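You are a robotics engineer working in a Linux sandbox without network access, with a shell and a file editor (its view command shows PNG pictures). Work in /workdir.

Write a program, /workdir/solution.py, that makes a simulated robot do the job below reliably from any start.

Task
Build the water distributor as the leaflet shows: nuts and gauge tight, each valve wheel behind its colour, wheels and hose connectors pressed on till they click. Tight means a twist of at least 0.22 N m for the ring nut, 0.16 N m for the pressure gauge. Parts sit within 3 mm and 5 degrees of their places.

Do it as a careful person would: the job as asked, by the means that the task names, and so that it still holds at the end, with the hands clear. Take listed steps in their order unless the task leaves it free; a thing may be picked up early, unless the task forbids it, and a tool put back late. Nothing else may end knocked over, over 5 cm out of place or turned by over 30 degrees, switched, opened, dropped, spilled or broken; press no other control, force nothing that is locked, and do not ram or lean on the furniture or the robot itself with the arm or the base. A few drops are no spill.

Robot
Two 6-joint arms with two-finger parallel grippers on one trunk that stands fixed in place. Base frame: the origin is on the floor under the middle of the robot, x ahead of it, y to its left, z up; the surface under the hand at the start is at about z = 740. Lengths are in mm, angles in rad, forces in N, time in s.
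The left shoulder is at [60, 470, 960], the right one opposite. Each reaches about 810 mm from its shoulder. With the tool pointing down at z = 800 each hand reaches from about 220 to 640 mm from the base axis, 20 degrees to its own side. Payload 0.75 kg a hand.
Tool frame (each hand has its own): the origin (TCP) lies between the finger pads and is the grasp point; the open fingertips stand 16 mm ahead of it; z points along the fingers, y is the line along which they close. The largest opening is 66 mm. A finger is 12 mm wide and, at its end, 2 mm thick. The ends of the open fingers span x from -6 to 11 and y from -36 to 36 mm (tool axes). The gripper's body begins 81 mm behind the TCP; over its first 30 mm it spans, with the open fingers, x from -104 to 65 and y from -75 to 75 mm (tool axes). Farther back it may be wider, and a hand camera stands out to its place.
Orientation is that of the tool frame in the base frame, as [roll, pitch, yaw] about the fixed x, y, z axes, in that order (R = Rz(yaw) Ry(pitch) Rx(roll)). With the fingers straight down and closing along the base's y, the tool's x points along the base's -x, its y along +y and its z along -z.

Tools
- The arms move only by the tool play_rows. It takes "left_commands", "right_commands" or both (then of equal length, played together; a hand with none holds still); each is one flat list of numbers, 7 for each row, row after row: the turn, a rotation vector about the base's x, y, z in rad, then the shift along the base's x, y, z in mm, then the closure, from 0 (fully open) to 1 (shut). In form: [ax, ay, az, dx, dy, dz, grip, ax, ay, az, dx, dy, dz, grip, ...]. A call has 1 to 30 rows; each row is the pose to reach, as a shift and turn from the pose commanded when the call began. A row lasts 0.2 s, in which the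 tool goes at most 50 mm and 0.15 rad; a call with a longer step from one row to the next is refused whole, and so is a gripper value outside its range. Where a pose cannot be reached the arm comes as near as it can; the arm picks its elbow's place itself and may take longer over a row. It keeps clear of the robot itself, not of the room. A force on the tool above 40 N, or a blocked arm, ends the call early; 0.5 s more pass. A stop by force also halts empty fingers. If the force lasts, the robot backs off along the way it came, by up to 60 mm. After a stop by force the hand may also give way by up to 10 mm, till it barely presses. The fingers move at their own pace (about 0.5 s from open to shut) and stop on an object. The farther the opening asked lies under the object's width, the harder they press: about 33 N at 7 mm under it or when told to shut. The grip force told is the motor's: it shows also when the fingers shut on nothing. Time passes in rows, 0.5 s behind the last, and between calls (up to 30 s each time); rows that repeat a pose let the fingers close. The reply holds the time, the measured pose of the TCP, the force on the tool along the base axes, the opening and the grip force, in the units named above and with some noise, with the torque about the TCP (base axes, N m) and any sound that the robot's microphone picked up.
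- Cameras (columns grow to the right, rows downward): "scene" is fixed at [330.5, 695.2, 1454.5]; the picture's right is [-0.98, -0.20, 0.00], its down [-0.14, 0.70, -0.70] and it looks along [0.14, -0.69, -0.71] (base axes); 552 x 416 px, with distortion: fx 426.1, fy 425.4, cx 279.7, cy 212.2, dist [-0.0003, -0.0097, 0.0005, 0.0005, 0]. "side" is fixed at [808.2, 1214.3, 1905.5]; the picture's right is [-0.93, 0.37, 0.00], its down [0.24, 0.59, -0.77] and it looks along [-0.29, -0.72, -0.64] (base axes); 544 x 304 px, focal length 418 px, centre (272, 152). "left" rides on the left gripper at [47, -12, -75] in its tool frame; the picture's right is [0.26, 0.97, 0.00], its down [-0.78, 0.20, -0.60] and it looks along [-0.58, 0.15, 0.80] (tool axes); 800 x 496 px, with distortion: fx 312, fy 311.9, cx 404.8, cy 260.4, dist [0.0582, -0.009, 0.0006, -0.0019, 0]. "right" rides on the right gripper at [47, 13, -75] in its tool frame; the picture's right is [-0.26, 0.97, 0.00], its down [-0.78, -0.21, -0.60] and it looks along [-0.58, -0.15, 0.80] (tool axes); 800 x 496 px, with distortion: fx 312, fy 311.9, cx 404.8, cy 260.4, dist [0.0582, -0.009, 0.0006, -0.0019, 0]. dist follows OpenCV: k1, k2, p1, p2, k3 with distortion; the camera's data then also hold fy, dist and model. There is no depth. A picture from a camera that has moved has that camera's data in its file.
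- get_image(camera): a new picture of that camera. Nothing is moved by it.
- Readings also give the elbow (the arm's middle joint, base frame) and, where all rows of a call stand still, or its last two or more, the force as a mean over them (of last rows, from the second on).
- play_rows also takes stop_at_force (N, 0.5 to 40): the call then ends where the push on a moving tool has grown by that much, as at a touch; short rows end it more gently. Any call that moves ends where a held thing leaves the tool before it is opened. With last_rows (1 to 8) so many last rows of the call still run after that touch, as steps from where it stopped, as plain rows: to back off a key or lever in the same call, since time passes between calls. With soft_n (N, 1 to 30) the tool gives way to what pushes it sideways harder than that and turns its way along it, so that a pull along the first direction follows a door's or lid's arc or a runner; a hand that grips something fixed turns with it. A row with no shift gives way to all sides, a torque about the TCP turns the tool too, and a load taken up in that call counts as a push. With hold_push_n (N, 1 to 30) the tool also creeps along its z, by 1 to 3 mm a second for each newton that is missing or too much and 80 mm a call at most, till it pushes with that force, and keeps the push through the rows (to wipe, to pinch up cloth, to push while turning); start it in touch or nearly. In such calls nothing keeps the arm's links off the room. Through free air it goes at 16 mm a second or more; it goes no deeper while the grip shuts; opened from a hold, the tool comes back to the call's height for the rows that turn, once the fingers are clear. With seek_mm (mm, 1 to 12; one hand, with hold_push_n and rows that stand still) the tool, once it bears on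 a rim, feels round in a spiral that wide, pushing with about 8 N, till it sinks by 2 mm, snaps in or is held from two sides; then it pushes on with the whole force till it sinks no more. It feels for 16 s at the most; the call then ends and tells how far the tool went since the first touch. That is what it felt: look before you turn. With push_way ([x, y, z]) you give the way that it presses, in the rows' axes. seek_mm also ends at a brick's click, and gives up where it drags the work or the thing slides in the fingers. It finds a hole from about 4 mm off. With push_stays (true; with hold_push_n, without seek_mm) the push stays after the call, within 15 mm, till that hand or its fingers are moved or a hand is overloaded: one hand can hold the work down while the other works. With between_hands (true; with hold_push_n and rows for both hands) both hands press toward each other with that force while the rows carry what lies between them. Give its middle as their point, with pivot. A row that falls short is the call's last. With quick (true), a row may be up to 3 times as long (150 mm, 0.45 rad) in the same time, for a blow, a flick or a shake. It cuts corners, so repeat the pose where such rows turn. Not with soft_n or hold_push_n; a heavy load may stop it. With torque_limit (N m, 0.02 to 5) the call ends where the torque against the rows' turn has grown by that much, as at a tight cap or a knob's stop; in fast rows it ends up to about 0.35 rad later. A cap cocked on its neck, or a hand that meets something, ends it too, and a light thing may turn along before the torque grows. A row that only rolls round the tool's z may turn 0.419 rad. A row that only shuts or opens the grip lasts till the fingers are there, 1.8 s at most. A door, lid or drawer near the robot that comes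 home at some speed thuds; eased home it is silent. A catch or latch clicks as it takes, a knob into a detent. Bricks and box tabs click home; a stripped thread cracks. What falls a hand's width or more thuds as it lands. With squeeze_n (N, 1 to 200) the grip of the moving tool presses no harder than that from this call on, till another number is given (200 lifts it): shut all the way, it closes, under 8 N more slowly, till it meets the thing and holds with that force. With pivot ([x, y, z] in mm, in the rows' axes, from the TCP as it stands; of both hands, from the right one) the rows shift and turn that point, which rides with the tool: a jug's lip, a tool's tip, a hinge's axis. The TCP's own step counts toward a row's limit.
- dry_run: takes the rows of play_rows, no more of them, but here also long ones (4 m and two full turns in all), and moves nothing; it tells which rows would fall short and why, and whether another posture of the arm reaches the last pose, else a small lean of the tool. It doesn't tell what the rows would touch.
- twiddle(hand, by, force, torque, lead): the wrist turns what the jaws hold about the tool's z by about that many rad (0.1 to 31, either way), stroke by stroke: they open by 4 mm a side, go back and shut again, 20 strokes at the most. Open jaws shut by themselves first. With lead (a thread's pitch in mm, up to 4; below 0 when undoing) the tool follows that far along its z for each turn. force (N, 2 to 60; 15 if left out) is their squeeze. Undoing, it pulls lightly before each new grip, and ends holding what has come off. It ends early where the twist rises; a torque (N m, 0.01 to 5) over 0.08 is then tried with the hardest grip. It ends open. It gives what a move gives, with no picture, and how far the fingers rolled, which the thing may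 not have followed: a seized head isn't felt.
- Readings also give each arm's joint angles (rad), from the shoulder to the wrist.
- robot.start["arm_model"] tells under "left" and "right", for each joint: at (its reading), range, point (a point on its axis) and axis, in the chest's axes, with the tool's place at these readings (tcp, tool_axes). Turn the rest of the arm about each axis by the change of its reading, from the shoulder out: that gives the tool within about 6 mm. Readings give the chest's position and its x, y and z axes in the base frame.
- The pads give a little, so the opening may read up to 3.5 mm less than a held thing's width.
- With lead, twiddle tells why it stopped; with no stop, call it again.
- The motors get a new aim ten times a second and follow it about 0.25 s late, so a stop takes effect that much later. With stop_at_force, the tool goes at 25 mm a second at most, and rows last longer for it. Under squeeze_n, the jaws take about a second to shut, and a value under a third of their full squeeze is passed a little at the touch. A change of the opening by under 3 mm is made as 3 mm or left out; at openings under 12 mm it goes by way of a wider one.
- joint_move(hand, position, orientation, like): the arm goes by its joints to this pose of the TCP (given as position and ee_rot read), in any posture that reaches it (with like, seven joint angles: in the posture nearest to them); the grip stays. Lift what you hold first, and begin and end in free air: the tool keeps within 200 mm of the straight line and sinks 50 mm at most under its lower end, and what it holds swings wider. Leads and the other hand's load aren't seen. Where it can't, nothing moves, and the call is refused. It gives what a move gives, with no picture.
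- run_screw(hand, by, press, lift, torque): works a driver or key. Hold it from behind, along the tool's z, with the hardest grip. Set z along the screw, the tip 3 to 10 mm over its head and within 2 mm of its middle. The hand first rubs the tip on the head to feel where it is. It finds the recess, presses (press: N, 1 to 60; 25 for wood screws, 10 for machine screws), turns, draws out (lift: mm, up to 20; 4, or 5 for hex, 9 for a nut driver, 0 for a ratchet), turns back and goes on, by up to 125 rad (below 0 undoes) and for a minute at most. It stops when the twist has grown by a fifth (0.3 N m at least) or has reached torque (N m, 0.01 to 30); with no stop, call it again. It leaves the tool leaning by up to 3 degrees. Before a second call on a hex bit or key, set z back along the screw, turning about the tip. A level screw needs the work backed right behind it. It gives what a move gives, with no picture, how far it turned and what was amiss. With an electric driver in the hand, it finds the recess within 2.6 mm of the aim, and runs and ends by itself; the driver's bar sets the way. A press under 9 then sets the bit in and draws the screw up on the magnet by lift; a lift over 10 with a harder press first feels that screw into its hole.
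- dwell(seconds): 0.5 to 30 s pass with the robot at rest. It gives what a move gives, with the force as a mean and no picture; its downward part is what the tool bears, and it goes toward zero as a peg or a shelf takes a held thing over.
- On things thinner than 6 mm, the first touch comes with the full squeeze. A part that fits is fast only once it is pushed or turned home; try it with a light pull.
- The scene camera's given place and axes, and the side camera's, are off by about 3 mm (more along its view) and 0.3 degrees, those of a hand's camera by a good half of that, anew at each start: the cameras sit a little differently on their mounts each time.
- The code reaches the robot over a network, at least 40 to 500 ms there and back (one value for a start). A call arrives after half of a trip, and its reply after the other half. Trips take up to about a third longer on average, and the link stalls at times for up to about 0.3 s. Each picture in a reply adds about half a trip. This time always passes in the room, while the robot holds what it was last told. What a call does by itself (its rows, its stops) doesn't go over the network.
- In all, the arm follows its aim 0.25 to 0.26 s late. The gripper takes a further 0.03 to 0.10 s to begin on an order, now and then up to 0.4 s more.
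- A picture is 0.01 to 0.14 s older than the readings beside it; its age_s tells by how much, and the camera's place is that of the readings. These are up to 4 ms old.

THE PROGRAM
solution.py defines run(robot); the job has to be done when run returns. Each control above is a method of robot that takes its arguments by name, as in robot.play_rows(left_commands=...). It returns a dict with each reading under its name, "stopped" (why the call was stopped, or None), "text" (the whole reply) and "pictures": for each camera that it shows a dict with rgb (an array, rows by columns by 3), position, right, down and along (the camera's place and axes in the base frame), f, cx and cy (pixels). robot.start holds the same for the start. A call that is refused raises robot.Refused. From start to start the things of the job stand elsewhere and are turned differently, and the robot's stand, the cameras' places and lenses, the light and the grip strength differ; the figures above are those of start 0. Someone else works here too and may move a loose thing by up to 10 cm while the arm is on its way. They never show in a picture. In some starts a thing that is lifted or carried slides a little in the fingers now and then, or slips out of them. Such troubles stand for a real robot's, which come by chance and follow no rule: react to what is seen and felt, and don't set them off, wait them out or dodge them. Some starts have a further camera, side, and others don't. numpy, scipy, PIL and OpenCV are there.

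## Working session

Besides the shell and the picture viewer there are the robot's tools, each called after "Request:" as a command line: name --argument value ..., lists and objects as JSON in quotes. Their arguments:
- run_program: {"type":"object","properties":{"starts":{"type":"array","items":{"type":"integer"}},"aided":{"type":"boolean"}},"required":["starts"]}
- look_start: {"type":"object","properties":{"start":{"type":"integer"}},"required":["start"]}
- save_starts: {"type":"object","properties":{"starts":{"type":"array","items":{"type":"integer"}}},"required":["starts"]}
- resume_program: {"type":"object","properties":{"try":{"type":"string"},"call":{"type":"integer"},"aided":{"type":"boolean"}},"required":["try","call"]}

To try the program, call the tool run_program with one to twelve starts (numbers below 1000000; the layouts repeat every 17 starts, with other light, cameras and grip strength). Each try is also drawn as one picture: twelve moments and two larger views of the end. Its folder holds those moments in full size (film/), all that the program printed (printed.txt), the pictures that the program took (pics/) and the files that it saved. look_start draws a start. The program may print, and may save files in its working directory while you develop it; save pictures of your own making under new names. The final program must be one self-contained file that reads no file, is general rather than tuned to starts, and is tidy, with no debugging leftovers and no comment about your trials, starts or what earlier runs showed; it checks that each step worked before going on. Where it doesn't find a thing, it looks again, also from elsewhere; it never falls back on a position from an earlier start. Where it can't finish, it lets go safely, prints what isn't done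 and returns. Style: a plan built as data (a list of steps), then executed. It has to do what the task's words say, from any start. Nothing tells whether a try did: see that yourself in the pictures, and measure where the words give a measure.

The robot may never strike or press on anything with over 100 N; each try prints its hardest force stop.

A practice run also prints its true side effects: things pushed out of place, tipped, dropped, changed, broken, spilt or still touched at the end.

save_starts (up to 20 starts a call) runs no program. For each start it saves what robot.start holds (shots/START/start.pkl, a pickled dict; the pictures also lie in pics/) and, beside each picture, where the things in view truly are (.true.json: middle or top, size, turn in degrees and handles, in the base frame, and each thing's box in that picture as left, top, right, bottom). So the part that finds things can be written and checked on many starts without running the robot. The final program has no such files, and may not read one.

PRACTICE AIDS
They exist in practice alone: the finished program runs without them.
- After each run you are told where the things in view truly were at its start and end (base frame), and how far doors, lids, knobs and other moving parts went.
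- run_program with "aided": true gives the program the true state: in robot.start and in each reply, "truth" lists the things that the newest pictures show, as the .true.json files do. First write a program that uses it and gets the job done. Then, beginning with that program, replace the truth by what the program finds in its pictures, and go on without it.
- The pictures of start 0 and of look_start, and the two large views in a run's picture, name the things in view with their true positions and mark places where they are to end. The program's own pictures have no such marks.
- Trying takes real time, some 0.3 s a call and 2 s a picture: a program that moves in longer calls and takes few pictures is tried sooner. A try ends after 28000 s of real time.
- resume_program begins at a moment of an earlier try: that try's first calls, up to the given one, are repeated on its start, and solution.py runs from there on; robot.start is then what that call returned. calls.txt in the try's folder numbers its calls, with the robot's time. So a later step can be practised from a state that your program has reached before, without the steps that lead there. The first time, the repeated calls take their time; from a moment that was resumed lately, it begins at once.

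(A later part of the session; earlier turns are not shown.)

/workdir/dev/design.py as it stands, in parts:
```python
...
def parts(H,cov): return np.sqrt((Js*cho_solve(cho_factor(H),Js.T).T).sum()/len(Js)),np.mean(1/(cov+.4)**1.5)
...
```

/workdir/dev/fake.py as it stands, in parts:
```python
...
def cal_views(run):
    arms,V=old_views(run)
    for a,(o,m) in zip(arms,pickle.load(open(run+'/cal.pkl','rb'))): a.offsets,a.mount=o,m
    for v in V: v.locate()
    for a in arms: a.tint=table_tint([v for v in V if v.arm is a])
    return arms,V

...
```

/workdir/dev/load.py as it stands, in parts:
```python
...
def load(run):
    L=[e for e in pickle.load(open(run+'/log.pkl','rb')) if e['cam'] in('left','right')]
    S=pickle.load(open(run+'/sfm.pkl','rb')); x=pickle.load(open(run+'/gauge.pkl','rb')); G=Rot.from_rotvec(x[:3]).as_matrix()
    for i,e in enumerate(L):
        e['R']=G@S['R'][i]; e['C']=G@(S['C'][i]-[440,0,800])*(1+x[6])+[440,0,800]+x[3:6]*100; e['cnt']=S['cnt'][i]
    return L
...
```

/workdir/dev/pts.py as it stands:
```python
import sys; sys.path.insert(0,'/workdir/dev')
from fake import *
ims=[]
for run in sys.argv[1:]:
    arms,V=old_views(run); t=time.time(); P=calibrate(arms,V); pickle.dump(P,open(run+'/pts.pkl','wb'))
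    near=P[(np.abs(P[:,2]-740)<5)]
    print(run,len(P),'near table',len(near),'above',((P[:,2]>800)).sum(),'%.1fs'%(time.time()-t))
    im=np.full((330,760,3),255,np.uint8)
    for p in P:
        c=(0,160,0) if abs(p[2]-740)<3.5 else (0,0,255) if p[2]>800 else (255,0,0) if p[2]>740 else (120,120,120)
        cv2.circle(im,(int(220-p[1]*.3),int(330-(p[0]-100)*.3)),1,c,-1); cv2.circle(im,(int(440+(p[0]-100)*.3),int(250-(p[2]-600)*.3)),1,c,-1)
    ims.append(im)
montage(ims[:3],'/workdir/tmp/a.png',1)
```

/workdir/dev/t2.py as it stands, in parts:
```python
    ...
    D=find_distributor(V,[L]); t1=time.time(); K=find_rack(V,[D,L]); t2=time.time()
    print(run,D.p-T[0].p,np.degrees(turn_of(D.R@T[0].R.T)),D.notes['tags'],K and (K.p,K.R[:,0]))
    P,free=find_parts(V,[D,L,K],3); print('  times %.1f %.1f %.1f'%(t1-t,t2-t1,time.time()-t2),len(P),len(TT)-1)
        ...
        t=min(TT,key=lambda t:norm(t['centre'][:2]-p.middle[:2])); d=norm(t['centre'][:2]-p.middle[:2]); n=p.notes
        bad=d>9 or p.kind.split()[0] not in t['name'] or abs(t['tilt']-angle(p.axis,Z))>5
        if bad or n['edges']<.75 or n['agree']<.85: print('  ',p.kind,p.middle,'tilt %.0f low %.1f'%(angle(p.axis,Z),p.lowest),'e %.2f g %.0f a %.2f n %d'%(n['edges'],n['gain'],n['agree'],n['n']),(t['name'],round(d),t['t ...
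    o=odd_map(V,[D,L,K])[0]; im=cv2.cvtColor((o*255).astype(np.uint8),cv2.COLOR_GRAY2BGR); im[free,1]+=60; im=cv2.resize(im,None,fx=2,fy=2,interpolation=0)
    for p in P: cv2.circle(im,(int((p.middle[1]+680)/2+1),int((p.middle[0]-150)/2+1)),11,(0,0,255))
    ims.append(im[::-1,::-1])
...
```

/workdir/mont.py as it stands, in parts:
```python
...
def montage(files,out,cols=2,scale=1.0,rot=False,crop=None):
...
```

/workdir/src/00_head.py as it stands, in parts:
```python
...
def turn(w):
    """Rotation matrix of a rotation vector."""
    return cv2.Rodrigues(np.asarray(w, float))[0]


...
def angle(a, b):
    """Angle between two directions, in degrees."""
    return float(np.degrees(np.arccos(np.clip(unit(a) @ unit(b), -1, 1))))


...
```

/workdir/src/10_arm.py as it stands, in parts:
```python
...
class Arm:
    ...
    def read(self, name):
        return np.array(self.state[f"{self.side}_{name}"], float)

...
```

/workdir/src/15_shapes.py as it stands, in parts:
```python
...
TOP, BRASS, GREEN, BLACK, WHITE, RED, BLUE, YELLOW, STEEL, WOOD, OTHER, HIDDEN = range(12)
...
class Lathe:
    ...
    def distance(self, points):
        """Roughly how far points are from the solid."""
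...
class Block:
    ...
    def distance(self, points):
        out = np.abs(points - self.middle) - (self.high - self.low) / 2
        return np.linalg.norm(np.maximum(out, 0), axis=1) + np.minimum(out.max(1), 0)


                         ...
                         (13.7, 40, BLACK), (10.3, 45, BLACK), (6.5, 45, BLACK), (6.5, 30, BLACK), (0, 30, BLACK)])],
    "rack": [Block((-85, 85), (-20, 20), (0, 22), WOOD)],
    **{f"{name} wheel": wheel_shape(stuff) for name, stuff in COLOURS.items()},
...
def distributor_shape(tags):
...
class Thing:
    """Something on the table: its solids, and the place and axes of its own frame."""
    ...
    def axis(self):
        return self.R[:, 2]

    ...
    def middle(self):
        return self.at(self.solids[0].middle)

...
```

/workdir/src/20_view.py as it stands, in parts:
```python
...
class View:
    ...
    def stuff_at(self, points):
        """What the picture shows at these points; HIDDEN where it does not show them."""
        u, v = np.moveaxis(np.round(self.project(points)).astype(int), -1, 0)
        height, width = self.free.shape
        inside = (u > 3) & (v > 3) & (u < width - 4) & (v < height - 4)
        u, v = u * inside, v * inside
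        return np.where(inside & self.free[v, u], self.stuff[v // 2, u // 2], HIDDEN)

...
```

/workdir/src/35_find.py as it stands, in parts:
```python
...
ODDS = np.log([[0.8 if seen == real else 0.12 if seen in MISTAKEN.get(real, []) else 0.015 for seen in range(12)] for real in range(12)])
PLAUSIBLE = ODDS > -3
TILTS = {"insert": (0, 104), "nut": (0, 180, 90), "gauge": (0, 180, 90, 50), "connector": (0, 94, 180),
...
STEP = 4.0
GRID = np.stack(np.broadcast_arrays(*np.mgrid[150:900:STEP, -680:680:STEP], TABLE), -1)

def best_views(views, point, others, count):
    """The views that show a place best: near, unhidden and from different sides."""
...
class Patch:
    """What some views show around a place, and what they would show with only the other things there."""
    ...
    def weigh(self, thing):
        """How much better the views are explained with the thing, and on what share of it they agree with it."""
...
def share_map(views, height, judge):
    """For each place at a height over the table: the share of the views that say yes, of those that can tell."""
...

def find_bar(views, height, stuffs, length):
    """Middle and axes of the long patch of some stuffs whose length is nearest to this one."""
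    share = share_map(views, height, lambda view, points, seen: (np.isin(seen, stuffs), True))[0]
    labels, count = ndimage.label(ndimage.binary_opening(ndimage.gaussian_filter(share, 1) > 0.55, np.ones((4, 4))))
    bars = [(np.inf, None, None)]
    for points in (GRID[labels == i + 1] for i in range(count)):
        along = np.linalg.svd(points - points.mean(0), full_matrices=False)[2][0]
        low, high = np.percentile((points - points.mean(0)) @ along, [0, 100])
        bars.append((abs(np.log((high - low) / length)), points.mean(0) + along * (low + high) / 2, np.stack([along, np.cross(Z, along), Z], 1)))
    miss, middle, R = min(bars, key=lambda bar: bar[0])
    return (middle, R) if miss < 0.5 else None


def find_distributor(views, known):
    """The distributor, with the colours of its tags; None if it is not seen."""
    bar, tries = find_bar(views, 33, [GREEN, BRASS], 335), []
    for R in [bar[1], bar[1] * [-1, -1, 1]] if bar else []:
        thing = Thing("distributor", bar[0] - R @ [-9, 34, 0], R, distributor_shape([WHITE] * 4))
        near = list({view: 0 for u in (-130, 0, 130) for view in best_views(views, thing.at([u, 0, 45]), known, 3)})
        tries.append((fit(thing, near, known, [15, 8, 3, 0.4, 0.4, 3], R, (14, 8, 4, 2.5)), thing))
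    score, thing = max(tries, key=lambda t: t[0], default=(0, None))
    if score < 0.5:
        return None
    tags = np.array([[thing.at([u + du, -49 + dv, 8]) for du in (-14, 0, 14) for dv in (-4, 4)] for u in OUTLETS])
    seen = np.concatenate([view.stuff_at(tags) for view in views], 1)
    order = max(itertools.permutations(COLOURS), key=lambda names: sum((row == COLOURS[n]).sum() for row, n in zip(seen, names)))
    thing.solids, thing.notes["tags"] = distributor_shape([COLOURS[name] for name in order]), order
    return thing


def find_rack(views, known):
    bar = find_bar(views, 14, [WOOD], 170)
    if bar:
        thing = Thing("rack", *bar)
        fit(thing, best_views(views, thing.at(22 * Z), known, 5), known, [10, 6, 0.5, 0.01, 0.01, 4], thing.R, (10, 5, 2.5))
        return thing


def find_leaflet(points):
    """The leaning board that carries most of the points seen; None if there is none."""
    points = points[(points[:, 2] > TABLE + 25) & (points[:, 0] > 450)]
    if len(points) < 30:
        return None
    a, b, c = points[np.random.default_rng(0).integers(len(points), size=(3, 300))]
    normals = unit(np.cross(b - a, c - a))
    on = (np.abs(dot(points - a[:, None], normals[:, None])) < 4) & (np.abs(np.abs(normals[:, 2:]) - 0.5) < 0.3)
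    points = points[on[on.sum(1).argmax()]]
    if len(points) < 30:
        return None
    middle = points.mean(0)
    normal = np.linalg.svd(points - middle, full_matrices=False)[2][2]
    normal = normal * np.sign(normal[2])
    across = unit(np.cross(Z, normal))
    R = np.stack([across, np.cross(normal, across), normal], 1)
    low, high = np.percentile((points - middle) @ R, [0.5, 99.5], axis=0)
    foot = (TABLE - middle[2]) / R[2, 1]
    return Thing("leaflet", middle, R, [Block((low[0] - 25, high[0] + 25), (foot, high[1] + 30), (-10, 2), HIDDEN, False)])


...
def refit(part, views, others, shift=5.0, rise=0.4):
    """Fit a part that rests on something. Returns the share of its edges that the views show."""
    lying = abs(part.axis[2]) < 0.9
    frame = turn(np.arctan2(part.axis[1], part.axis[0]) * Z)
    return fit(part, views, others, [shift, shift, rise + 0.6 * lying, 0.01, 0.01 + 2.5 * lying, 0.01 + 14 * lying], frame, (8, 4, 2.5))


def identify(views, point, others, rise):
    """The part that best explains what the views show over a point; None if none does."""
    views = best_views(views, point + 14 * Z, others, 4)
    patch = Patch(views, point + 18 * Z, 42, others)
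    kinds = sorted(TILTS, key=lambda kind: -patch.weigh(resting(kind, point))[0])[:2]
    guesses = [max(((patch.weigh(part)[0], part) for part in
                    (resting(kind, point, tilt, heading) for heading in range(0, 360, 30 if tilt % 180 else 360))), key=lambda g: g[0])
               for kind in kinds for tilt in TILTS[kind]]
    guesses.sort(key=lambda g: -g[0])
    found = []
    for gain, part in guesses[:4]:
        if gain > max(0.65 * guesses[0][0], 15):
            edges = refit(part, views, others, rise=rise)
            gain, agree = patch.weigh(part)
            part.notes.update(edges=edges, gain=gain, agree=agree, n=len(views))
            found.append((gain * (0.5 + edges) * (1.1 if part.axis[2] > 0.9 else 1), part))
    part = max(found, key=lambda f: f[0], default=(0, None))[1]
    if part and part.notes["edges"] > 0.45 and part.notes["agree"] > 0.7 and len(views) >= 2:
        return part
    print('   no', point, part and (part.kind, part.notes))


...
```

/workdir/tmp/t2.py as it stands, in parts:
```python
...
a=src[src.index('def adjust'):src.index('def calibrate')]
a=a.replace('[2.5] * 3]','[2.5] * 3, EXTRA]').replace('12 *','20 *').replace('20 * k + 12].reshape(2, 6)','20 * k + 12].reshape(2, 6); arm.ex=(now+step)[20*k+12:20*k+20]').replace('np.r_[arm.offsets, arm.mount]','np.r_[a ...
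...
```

View /workdir/tmp/a.png

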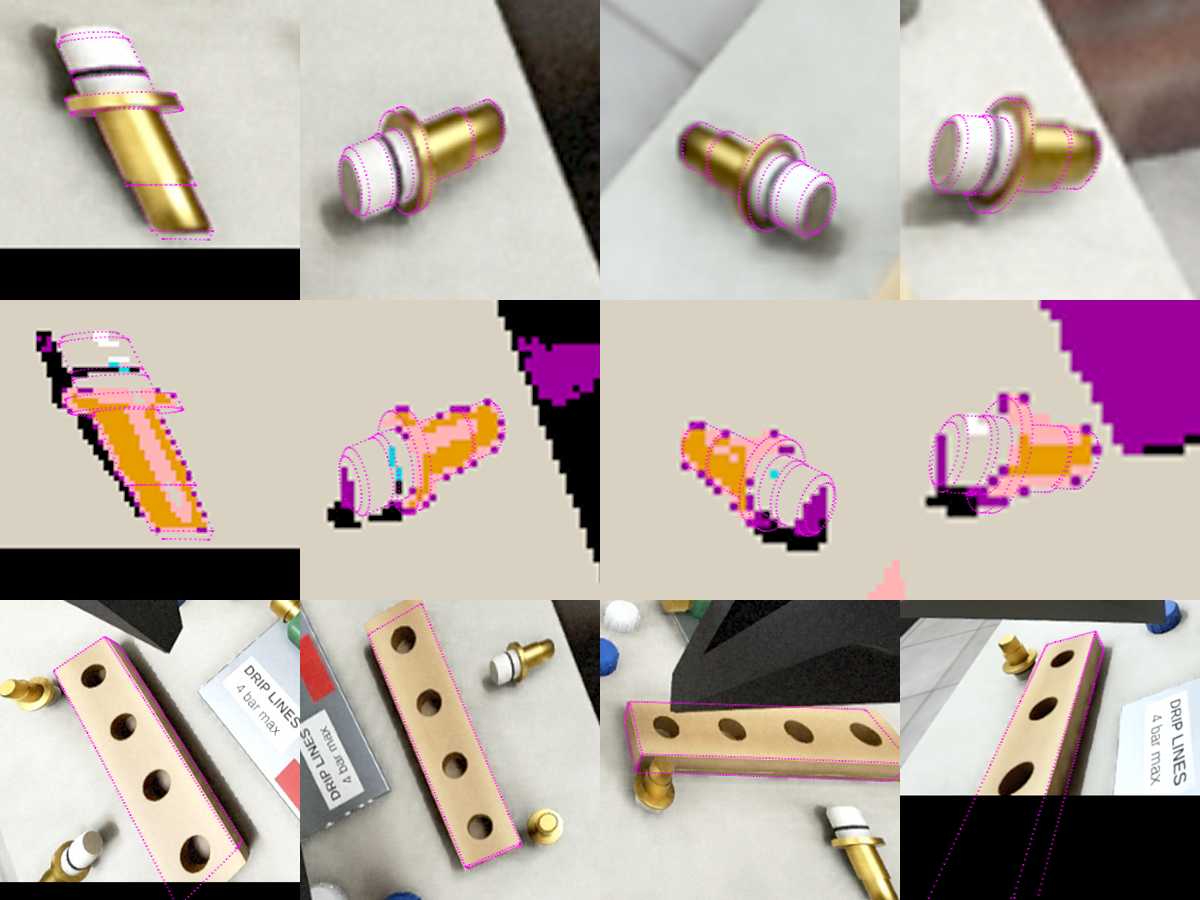

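```bash
cd /workdir && python3 - <<'E'
s=open('src/35_find.py').read()
s=s.replace('''PLAUSIBLE = ODDS > -3''','''ODDS[WHITE, TOP] = ODDS[BRASS, WOOD] = ODDS[BLACK, STEEL] = np.log(0.4)
PLAUSIBLE = ODDS > -3''')
s=s.replace("np.mgrid[150:900:STEP, -680:680:STEP]","np.mgrid[190:880:STEP, -660:660:STEP]")
s=s.replace('''        tries.append((fit(thing, near, known, [15, 8, 3, 0.4, 0.4, 3], R, (14, 8, 4, 2.5)), thing))
    score, thing = max(tries, key=lambda t: t[0], default=(0, None))
    if score < 0.5:''','''        edges = fit(thing, near, known, [15, 8, 3, 0.4, 0.4, 3], R, (14, 8, 4, 2.5))
        tries.append((Patch(near, bar[0], 190, known).weigh(thing)[0], edges, thing))
    _, edges, thing = max(tries, key=lambda t: t[0], default=(0, 0, None))
    thing.notes['t']=[t[:2] for t in tries]
    if edges < 0.5:''')
s=s.replace("[WOOD], 170","[WOOD], 180")
s=s.replace('''        if gain > max(0.65 * guesses[0][0], 15):
            edges = refit(part, views, others, rise=rise)
            gain, agree = patch.weigh(part)
            part.notes.update(edges=edges, gain=gain, agree=agree, n=len(views))
            found.append((gain * (0.5 + edges) * (1.1 if part.axis[2] > 0.9 else 1), part))
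    part = max(found, key=lambda f: f[0], default=(0, None))[1]
    if part and part.notes["edges"] > 0.45 and part.notes["agree"] > 0.7 and len(views) >= 2:
        return part
    print('   no', point, part and (part.kind, part.notes))''','''        if gain > 0.65 * guesses[0][0] - 25 and len(views) >= 2:
            edges = refit(part, views, others, rise=rise)
            gain, agree = patch.weigh(part)
            part.notes.update(edges=edges, gain=gain, agree=agree, n=len(views), alt=found)
            if edges > 0.5 and agree > 0.7 and gain > 15 and abs(part.lowest - point[2]) < 2.5 + rise:
                found.append((gain * edges * (1.1 if part.axis[2] > 0.9 else 1), part))
    return max(found, key=lambda f: f[0], default=(0, None))[1]''')
open('src/35_find.py','w').write(s)
s=open('src/15_shapes.py').read()
s=s.replace("(-85, 85)","(-90, 90)")
open('src/15_shapes.py','w').write(s)
s=open('dev/t2.py').read()
s=s.replace("D.notes['tags'],K and (K.p,K.R[:,0]))","D.notes['tags'][0],np.round(D.notes['t'],2).ravel(),K and K.p)")
s=s.replace("bad=d>9 or p.kind.split()[0] not in t['name'] or abs(t['tilt']-angle(p.axis,Z))>5","bad=(d>12 and p.kind!='connector') or (d<12 and (p.kind.split()[0] not in t['name'] or abs(t['tilt']-angle(p.axis,Z))>5)); alt=sorted([a[0] for a in n['alt']])[::-1]+[0]")
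s=s.replace("if bad or n['edges']<.75 or n['agree']<.85: print(","if bad or n['edges']<.78 or n['agree']<.78 or alt[1]>.85*alt[0]: print(")
s=s.replace("if bad else '')","if bad else '',[(a[1].kind[:3],round(angle(a[1].axis,Z)),round(a[0])) for a in n['alt']])")
s=s.replace("(p.middle[1]+680)","(p.middle[1]+660)").replace("(p.middle[0]-150)","(p.middle[0]-190)")
open('dev/t2.py','w').write(s)
E
python3 dev/t2.py runs/029_start4 runs/030_start{0,2,3,5,7,8}
```

```text
runs/029_start4 [-10.5   -0.56  -0.79] [-0.16  0.13 -5.83] red [272.02   0.52 113.32   0.55] [424.66 234.19 740.93]
  times 1.2 0.2 3.5 17 15
   blue wheel [492.02 370.27 750.19] tilt 0 low 741.4 e 0.90 g 269 a 0.85 n 4  [('blu', 180, 240), ('blu', 0, 267)]
   insert [372.66  -4.81 761.6 ] tilt 0 low 740.6 e 0.94 g 114 a 0.78 n 4  [('ins', 0, 118)]
   red wheel [675.38 455.72 750.46] tilt 0 low 741.7 e 1.00 g 290 a 0.99 n 4  [('red', 180, 289), ('red', 0, 319)]
   white wheel [501.81 464.24 749.96] tilt 0 low 741.2 e 0.92 g 184 a 0.95 n 4  [('whi', 180, 163), ('whi', 0, 185)]
   yellow wheel [586.59 354.64 750.31] tilt 0 low 741.6 e 0.96 g 284 a 0.97 n 4  [('yel', 180, 277), ('yel', 0, 300)]
runs/030_start0 [-0.15 -0.02 -0.13] [-0.08 -0.04  0.04] red [291.29   0.94 -24.9    0.2 ] [329.61  87.74 740.26]
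  times 1.2 0.1 2.8 17 15
   blue wheel [406.94 189.95 749.07] tilt 0 low 740.3 e 0.96 g 309 a 0.90 n 4  [('blu', 180, 302), ('blu', 0, 327)]
   red wheel [517.67 272.09 748.64] tilt 0 low 739.9 e 0.98 g 291 a 0.98 n 4  [('red', 180, 280), ('red', 0, 316)]
   white wheel [461.18 160.3  748.94] tilt 0 low 740.2 e 0.84 g 167 a 0.99 n 4  [('whi', 180, 139), ('whi', 0, 155)]
   yellow wheel [526.19 182.94 749.2 ] tilt 0 low 740.5 e 0.99 g 288 a 0.97 n 4  [('yel', 180, 276), ('yel', 0, 314)]
runs/030_start2 [-0.14  0.01  0.04] [ 0.01  0.14 -0.04] red [ -6.01   0.22 312.02   0.94] [373.58 232.48 740.41]
  times 1.1 0.1 2.8 17 15
   blue wheel [466.61 355.74 749.61] tilt 0 low 740.9 e 0.94 g 286 a 0.85 n 4  [('blu', 180, 269), ('blu', 0, 296)]
   red wheel [633.32 447.24 750.3 ] tilt 0 low 741.5 e 1.00 g 261 a 0.98 n 4  [('red', 180, 259), ('red', 0, 288)]
   white wheel [576.07 446.3  750.11] tilt 0 low 741.4 e 0.97 g 203 a 0.97 n 4  [('whi', 180, 196), ('whi', 0, 216)]
   yellow wheel [619.37 366.5  750.26] tilt 0 low 741.5 e 0.99 g 269 a 0.97 n 4  [('yel', 180, 261), ('yel', 0, 294)]
runs/030_start3 [-0.01 -0.02  0.16] [ 0.02 -0.19  0.02] red [ -3.89   0.27 330.93   0.92] [329.6  182.78 739.6 ]
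  times 1.1 0.1 4.6 24 15
   gauge [216.74 377.77 759.56] tilt 51 low 740.3 e 0.53 g 211 a 0.87 n 2 ('pressure gauge', 98, 0) [('gau', 51, 111)]
   gauge [217.47 -62.81 762.69] tilt 50 low 743.4 e 0.52 g 144 a 0.76 n 4 ('ring nut', 98, 0) [('gau', 50, 75)]
   white wheel [261.4  559.45 747.89] tilt 0 low 739.1 e 0.54 g 237 a 0.99 n 2 ('valve insert', 167, 0) [('whi', 0, 142), ('whi', 90, 136)]
   white wheel [225.02 339.48 760.11] tilt 91 low 743.3 e 0.54 g 195 a 0.99 n 2 ('pressure gauge', 82, 0) [('whi', 91, 106), ('gau', 50, 95)]
   white wheel [776.15 155.99 747.49] tilt 180 low 738.7 e 0.62 g 62 a 1.00 n 3 ('valve insert', 158, 0) [('whi', 180, 39), ('whi', 0, 36)]
   white wheel [220.21 503.37 748.61] tilt 0 low 739.9 e 0.69 g 147 a 1.00 n 3 ('white valve wheel', 162, 0) [('whi', 0, 112), ('whi', 180, 99), ('whi', 90, 71)]
   white wheel [219.89 290.67 747.9 ] tilt 0 low 739.2 e 0.56 g 105 a 1.00 n 4 ('pressure gauge', 100, 0) [('whi', 0, 65)]
runs/030_start5 [0.05 0.   0.21] [-0.02 -0.12 -0.02] red [-15.05   0.29 325.74   0.91] [320.59 180.31 740.17]
  times 1.2 0.2 3.3 17 15
   blue wheel [368.86 304.88 748.97] tilt 0 low 740.2 e 0.94 g 289 a 0.84 n 4  [('blu', 0, 299), ('blu', 180, 273)]
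   nut [ 400.21 -171.23  747.81] tilt 0 low 740.3 e 0.96 g 278 a 0.89 n 4  [('nut', 0, 293), ('nut', 180, 258)]
   red wheel [495.97 388.7  748.93] tilt 0 low 740.2 e 0.93 g 296 a 0.99 n 4  [('red', 0, 304), ('red', 180, 270)]
   white wheel [304.18 389.21 749.02] tilt 0 low 740.3 e 0.82 g 237 a 0.99 n 4  [('whi', 180, 209), ('whi', 0, 214)]
   yellow wheel [515.64 289.15 749.11] tilt 0 low 740.4 e 0.96 g 299 a 0.99 n 4  [('yel', 180, 279), ('yel', 0, 316)]
runs/030_start7 [-4.72 -1.   -0.  ] [-0.33 -0.35 -4.02] red [ 21.71   0.36 267.92   0.56] [368.27 132.61 740.18]
  times 1.2 0.2 4.4 17 15
   blue wheel [439.58 242.5  748.69] tilt 0 low 739.9 e 0.96 g 301 a 0.90 n 4  [('blu', 180, 289), ('blu', 0, 317)]
   insert [306.42 105.72 761.42] tilt 0 low 740.4 e 0.89 g 117 a 0.76 n 4  [('ins', 0, 115)]
   red wheel [640.7  311.51 748.14] tilt 0 low 739.4 e 1.00 g 262 a 0.94 n 4  [('red', 180, 262), ('red', 0, 289)]
   white wheel [489.77 356.23 748.31] tilt 0 low 739.6 e 0.89 g 211 a 0.98 n 4  [('whi', 180, 191), ('whi', 0, 206)]
   yellow wheel [547.51 260.43 747.66] tilt 0 low 738.9 e 0.98 g 297 a 0.99 n 4  [('yel', 0, 318), ('yel', 180, 290)]Traceback (most recent call last):
  File "/workdir/dev/t2.py", line 6, in <module>
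    D=find_distributor(V,[L]); t1=time.time(); K=find_rack(V,[D,L]); t2=time.time()
                                                 ~~~~~~~~~^^^^^^^^^
  File "/workdir/src/35_find.py", line 115, in find_rack
    fit(thing, best_views(views, thing.at(22 * Z), known, 5), known, [10, 6, 0.5, 0.01, 0.01, 4], thing.R, (10, 5, 2.5))
               ~~~~~~~~~~^^^^^^^^^^^^^^^^^^^^^^^^^^^^^^^^^^^
  File "/workdir/src/35_find.py", line 21, in best_views
    clear &= cast(others, view.C, unit(around - view.C))[0] > far - 20
             ~~~~^^^^^^^^^^^^^^^^^^^^^^^^^^^^^^^^^^^^^^^
  File "/workdir/src/15_shapes.py", line 169, in cast
    o, d = (origin - thing.p) @ thing.R, rays @ thing.R
                     ^^^^^^^
AttributeError: 'NoneType' object has no attribute 'p'
```

```bash
cd /workdir && cat > dev/t1.py <<'E'
import sys; sys.path.insert(0,'/workdir/dev')
from fake import *
ims=[]
for run in ('runs/029_start4','runs/030_start7','runs/030_start8'):
    arms,V=cal_views(run)
    for h,st in ((33,[GREEN,BRASS]),(38,[GREEN]),(8,[RED,BLUE,YELLOW])):
        o=share_map(V,h,lambda v,p,s:(np.isin(s,st),True))[0]; im=cv2.cvtColor((o*255).astype(np.uint8),cv2.COLOR_GRAY2BGR); im[o>.55,0]=0
        ims.append(cv2.resize(im[50:140,90:250],None,fx=2.5,fy=2.5,interpolation=0)[::-1,::-1])
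montage(ims,'/workdir/tmp/a.png',3)
E
python3 dev/t1.py
```

```text
(no output)
```

View /workdir/tmp/a.png

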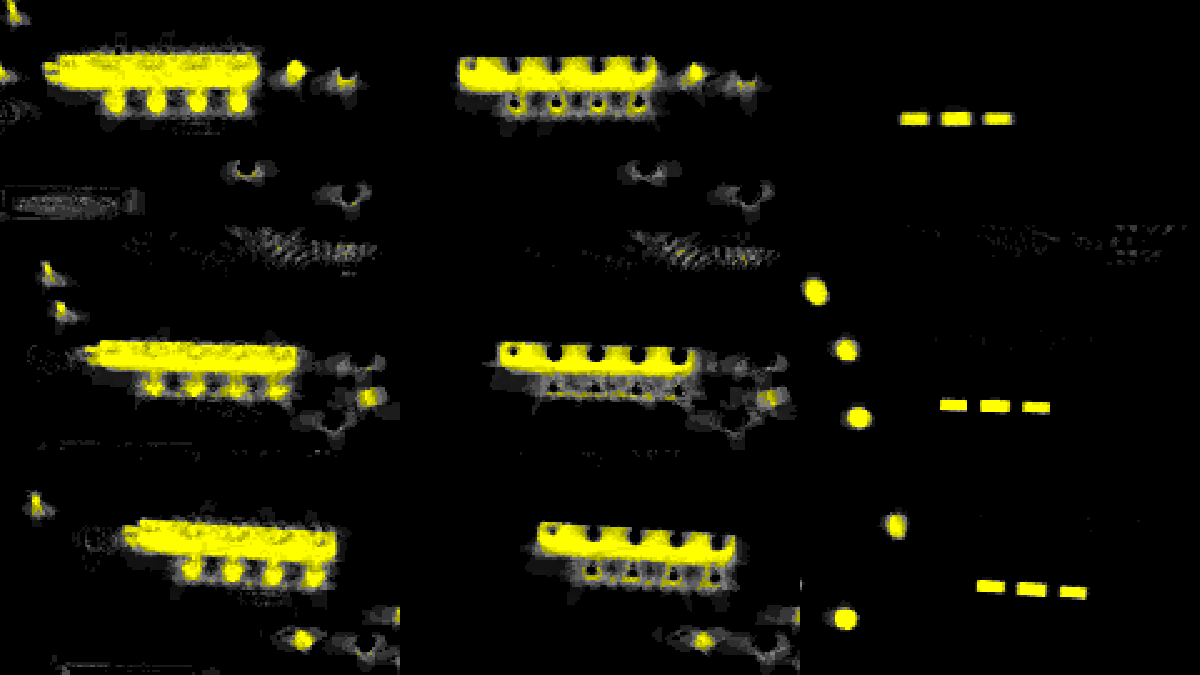

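```bash
cd /workdir && python3 - <<'E'
s=open('src/35_find.py').read()
a=s.index('def find_bar'); b=s.index('def find_leaflet')
s=s[:a]+'''def find_by_section(thing, views, known, height, stuffs):
    """Place a big thing where its cross-section at a height matches the views best. Returns the share of its edges seen."""
    share = share_map(views, height, lambda view, points, seen: (np.isin(seen, stuffs), True))[0].astype(np.float32)
    points = np.stack(np.broadcast_arrays(*np.mgrid[-52:53, -52:53] * STEP, height), -1)
    section = np.float32(thing.distance(points.reshape(-1, 3)) < 0).reshape(points.shape[:2])
    section -= ndimage.gaussian_filter(section, 4)
    matches = []
    for yaw in range(0, 360, 2):
        kernel = cv2.warpAffine(section, cv2.getRotationMatrix2D((52, 52), yaw, 1), section.shape)
        _, score, _, (column, row) = cv2.minMaxLoc(cv2.filter2D(share, -1, kernel, borderType=cv2.BORDER_CONSTANT))
        matches.append((score, yaw, row, column))
    _, yaw, row, column = max(matches)
    thing.p, thing.R = GRID[row, column].copy(), turn(rad(yaw) * Z)
    near = {view: 0 for along in (-0.7, 0, 0.7) for view in best_views(views, thing.at([along * thing.solids[0].size, 0, height]), known, 3)}
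    return fit(thing, list(near), known, [8, 8, 3, 0.4, 0.4, 2], thing.R, (8, 4, 2.5))


def find_distributor(views, known):
    """The distributor, with the colours of its tags; None if it is not seen."""
    thing = Thing("distributor", np.zeros(3), np.eye(3), distributor_shape([WHITE] * 4))
    thing.notes['t']=find_by_section(thing, views, known, 33, [GREEN, BRASS])
    if thing.notes['t'] < 0.6:
        return None
    tags = np.array([[thing.at([u + du, -49 + dv, 8]) for du in (-14, 0, 14) for dv in (-4, 4)] for u in OUTLETS])
    seen = np.concatenate([view.stuff_at(tags) for view in views], 1)
    order = max(itertools.permutations(COLOURS), key=lambda names: sum((row == COLOURS[n]).sum() for row, n in zip(seen, names)))
    thing.solids, thing.notes["tags"] = distributor_shape([COLOURS[name] for name in order]), order
    return thing


def find_rack(views, known):
    thing = Thing("rack", np.zeros(3), np.eye(3))
    return thing if find_by_section(thing, views, known, 14, [WOOD]) > 0.5 else None


'''+s[b:]
open('src/35_find.py','w').write(s)
s=open('dev/t2.py').read()
s=s.replace("or alt[1]>.85*alt[0]:","or alt[1]>.97*alt[0]:").replace("ims[:4]","ims[-4:]")
open('dev/t2.py','w').write(s)
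E
python3 dev/t2.py runs/029_start4 runs/030_start{0,2,3,5,7,8}
```

```text
runs/029_start4 [ 0.02  0.07 -0.03] [-0.03 -0.08 -0.03] red [0.9] [424.66 234.24 742.25]
  times 1.4 0.7 2.9 17 15
   insert [372.66  -4.81 761.6 ] tilt 0 low 740.6 e 0.94 g 114 a 0.78 n 4  [('ins', 0, 118)]
runs/030_start0 [-0.13 -0.03 -0.17] [-0.1  -0.05  0.04] red [0.94] [329.43  87.24 740.73]
  times 1.2 0.7 2.7 17 15
runs/030_start2 [-0.13  0.02  0.02] [ 0.01  0.11 -0.04] red [0.94] [373.84 232.38 740.81]
  times 1.2 0.7 2.8 17 15
runs/030_start3 [ 0.08 -0.03  0.07] [-0.06 -0.16 -0.01] red [0.92] [329.32 182.8  738.76]
  times 1.1 0.7 4.7 24 15
   gauge [216.74 377.77 759.56] tilt 51 low 740.3 e 0.53 g 211 a 0.87 n 2 ('pressure gauge', 98, 0) [('gau', 51, 111)]
   gauge [217.47 -62.81 762.69] tilt 50 low 743.4 e 0.52 g 144 a 0.76 n 4 ('ring nut', 98, 0) [('gau', 50, 75)]
   white wheel [261.4  559.45 747.89] tilt 0 low 739.1 e 0.54 g 237 a 0.99 n 2 ('valve insert', 167, 0) [('whi', 0, 142), ('whi', 90, 136)]
   white wheel [225.02 339.48 760.11] tilt 91 low 743.3 e 0.54 g 195 a 0.99 n 2 ('pressure gauge', 82, 0) [('whi', 91, 106), ('gau', 50, 95)]
   white wheel [776.15 155.99 747.49] tilt 180 low 738.7 e 0.62 g 62 a 1.00 n 3 ('valve insert', 158, 0) [('whi', 180, 39), ('whi', 0, 36)]
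   white wheel [220.21 503.37 748.61] tilt 0 low 739.9 e 0.69 g 147 a 1.00 n 3 ('white valve wheel', 162, 0) [('whi', 0, 112), ('whi', 180, 99), ('whi', 90, 71)]
   white wheel [219.89 290.67 747.9 ] tilt 0 low 739.2 e 0.56 g 105 a 1.00 n 4 ('pressure gauge', 100, 0) [('whi', 0, 65)]
runs/030_start5 [ 0.04 -0.02  0.16] [-0.03 -0.12 -0.02] red [0.91] [320.38 180.58 740.12]
  times 1.2 0.7 3.2 17 15
   white wheel [304.18 389.21 749.02] tilt 0 low 740.3 e 0.82 g 237 a 0.99 n 4  [('whi', 180, 209), ('whi', 0, 214)]
runs/030_start7 [ 0.05 -0.03  0.04] [-0.06 -0.12  0.02] red [0.93] [368.5  132.73 740.32]
  times 1.2 0.7 3.3 17 15
   insert [306.42 105.72 761.42] tilt 0 low 740.4 e 0.89 g 117 a 0.76 n 4  [('ins', 0, 115)]
runs/030_start8 [-0.02  0.01  0.07] [ 0.03 -0.08  0.04] red [0.92] [374.25 125.4  740.23]
  times 1.1 0.7 3.2 17 15
   connector [ 417.53 -315.31  764.11] tilt 0 low 741.6 e 0.71 g 335 a 0.89 n 4  [('con', 0, 261)]
   insert [332.09 304.42 761.91] tilt 0 low 740.9 e 0.93 g 113 a 0.76 n 4  [('ins', 0, 115)]
```

```bash
cd /workdir
for r in 020 021 027; do echo == $r; grep -E "poke|press|heard" runs/${r}_start5/out.txt | cut -c1-150 | head -34; done; tail -3 runs/027_start5/calls.txt | cut -c1-200; python3 -c "
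import pickle; s=pickle.load(open('runs/030_start0/start.pkl','rb')); print(list(s))"
```

```text
== 020
   poke 0 [0. 0.] [ 0.05 -0.3  -1.88] [-1.   1.3  5.7] 
   poke 1 [0.  0.5] [-0.68 -0.27 -3.9 ] [ 1.3 -1.8  7.5] 
   press 6 [-0.14 -0.12 -5.19] [-5.1  4.8 12.6] [0.07 0.17 0.02] 12.7 
   press 12 [ 0.13 -0.24 -8.7 ] [ 0.1 -0.4 17.2] [0.07 0.24 0.  ] 12.7 
   press 18 [  0.6   -0.16 -10.3 ] [ 3.1 -3.2 19.4] [-0.05  0.21 -0.03] 12.7 
   press 22 [ -0.75   0.28 -16.29] [ 3.9 -2.  20.6] [0.01 0.15 0.  ] 12.7 
   press 26 [ -0.65   0.04 -17.  ] [-5.7  5.6 26. ] [0.02 0.1  0.03] 12.7 
   press 29 [ -0.43  -0.1  -17.47] [ 7.3 -5.5 27.7] [ 0.16  0.23 -0.02] 12.7 
   poke 0 [0. 0.] [ 0.27 -0.27 -7.21] [1.  0.2 1.9] 
== 021
== 027
   poke 0 [0. 0.] [-0.52  0.28 -9.26] [ 0.5 -0.2  1.5] 
   press 3 [-0.13 -0.54 -9.57] [-5.4  4.3  8. ] [0.09 0.02 0.03] 32.5 
   press 6 [-0.16 -0.5  -9.76] [-6.6  6.6 11.3] [-0.09  0.07  0.  ] 32.5 
   press 9 [-0.01 -0.52 -9.85] [ 2.1 -2.2 13.1] [ 0.06  0.16 -0.01] 32.5 
   press 12 [-0.01 -0.52 -9.85] [ 1.8 -1.9 15.5] [0.06 0.21 0.03] 32.5 
   press 15 [ 0.01 -0.54 -9.97] [ 0.5 -0.3 17.8] [ 0.    0.21 -0.05] 32.5 
   press 18 [ -0.31  -0.06 -11.05] [ 0.1 -0.8 19.7] [0.1  0.15 0.04] 32.5 heard: snap
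   press 22 [ -0.41  -0.17 -11.14] [-1.9  3.2 22.5] [0.1  0.1  0.04] 32.5 
   press 26 [ -0.58  -0.15 -14.2 ] [ 2.  -1.6 24.1] [0.21 0.15 0.1 ] 32.2 
   press 29 [ -0.56  -0.23 -14.2 ] [ 4.4 -2.8 22.4] [0.11 0.04 0.02] 32.2 
   poke 0 [0. 0.] [ 1.07  0.14 -6.31] [0.8 0.5 2. ] 
   press 3 [ -0.46  -0.05 -13.83] [-4.2 -4.5  5.9] [-0.16  0.15 -0.05] 30.7 
   press 6 [ -0.65   0.05 -15.19] [-4.3 -4.4 10.4] [-0.15  0.16  0.01] 30.7 
   press 9 [ -0.36  -0.28 -16.34] [-3.4 -4.7 15.4] [-0.07  0.06  0.01] 30.7 
   press 12 [ -0.38  -0.1  -17.21] [-2.2 -2.6 19.5] [-0.19  0.14 -0.02] 30.7 
   press 15 [ -0.5   -0.12 -21.03] [-3.9 -4.9 20. ] [-0.04  0.   -0.02] 30.7 heard: snap
   press 18 [ -0.42  -0.08 -21.11] [ 0.4  1.5 20.8] [-0.18  0.13 -0.03] 30.7 
   press 22 [  0.05   0.06 -25.18] [-5.9 -5.5 24.7] [0.07 0.03 0.04] 30.7 
   press 26 [  0.03  -0.01 -25.21] [ 3.7  4.6 20. ] [-0.15  0.02  0.08] 30.7 
   press 29 [  0.23  -0.1  -25.7 ] [ 3.3  3.7 23.6] [-0.09 -0.03  0.03] 30.7 
312 615.6 s play_rows
313 617.8 s play_rows
314 618.2 s get_image
['stopped', 'text', 'clock', 'left_position', 'left_ee_rot', 'left_ft_force', 'left_ft_torque', 'left_width', 'left_gripper_force', 'left_joint angles', 'left_elbow', 'right_position', 'right_ee_rot', 'right_ft_force', 'right_ft_torque', 'right_width', 'right_gripper_force', 'right_joint angles', 'right_elbow', 'chest position', 'chest axes', 'truth', 'pictures', 'arm_model']
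```

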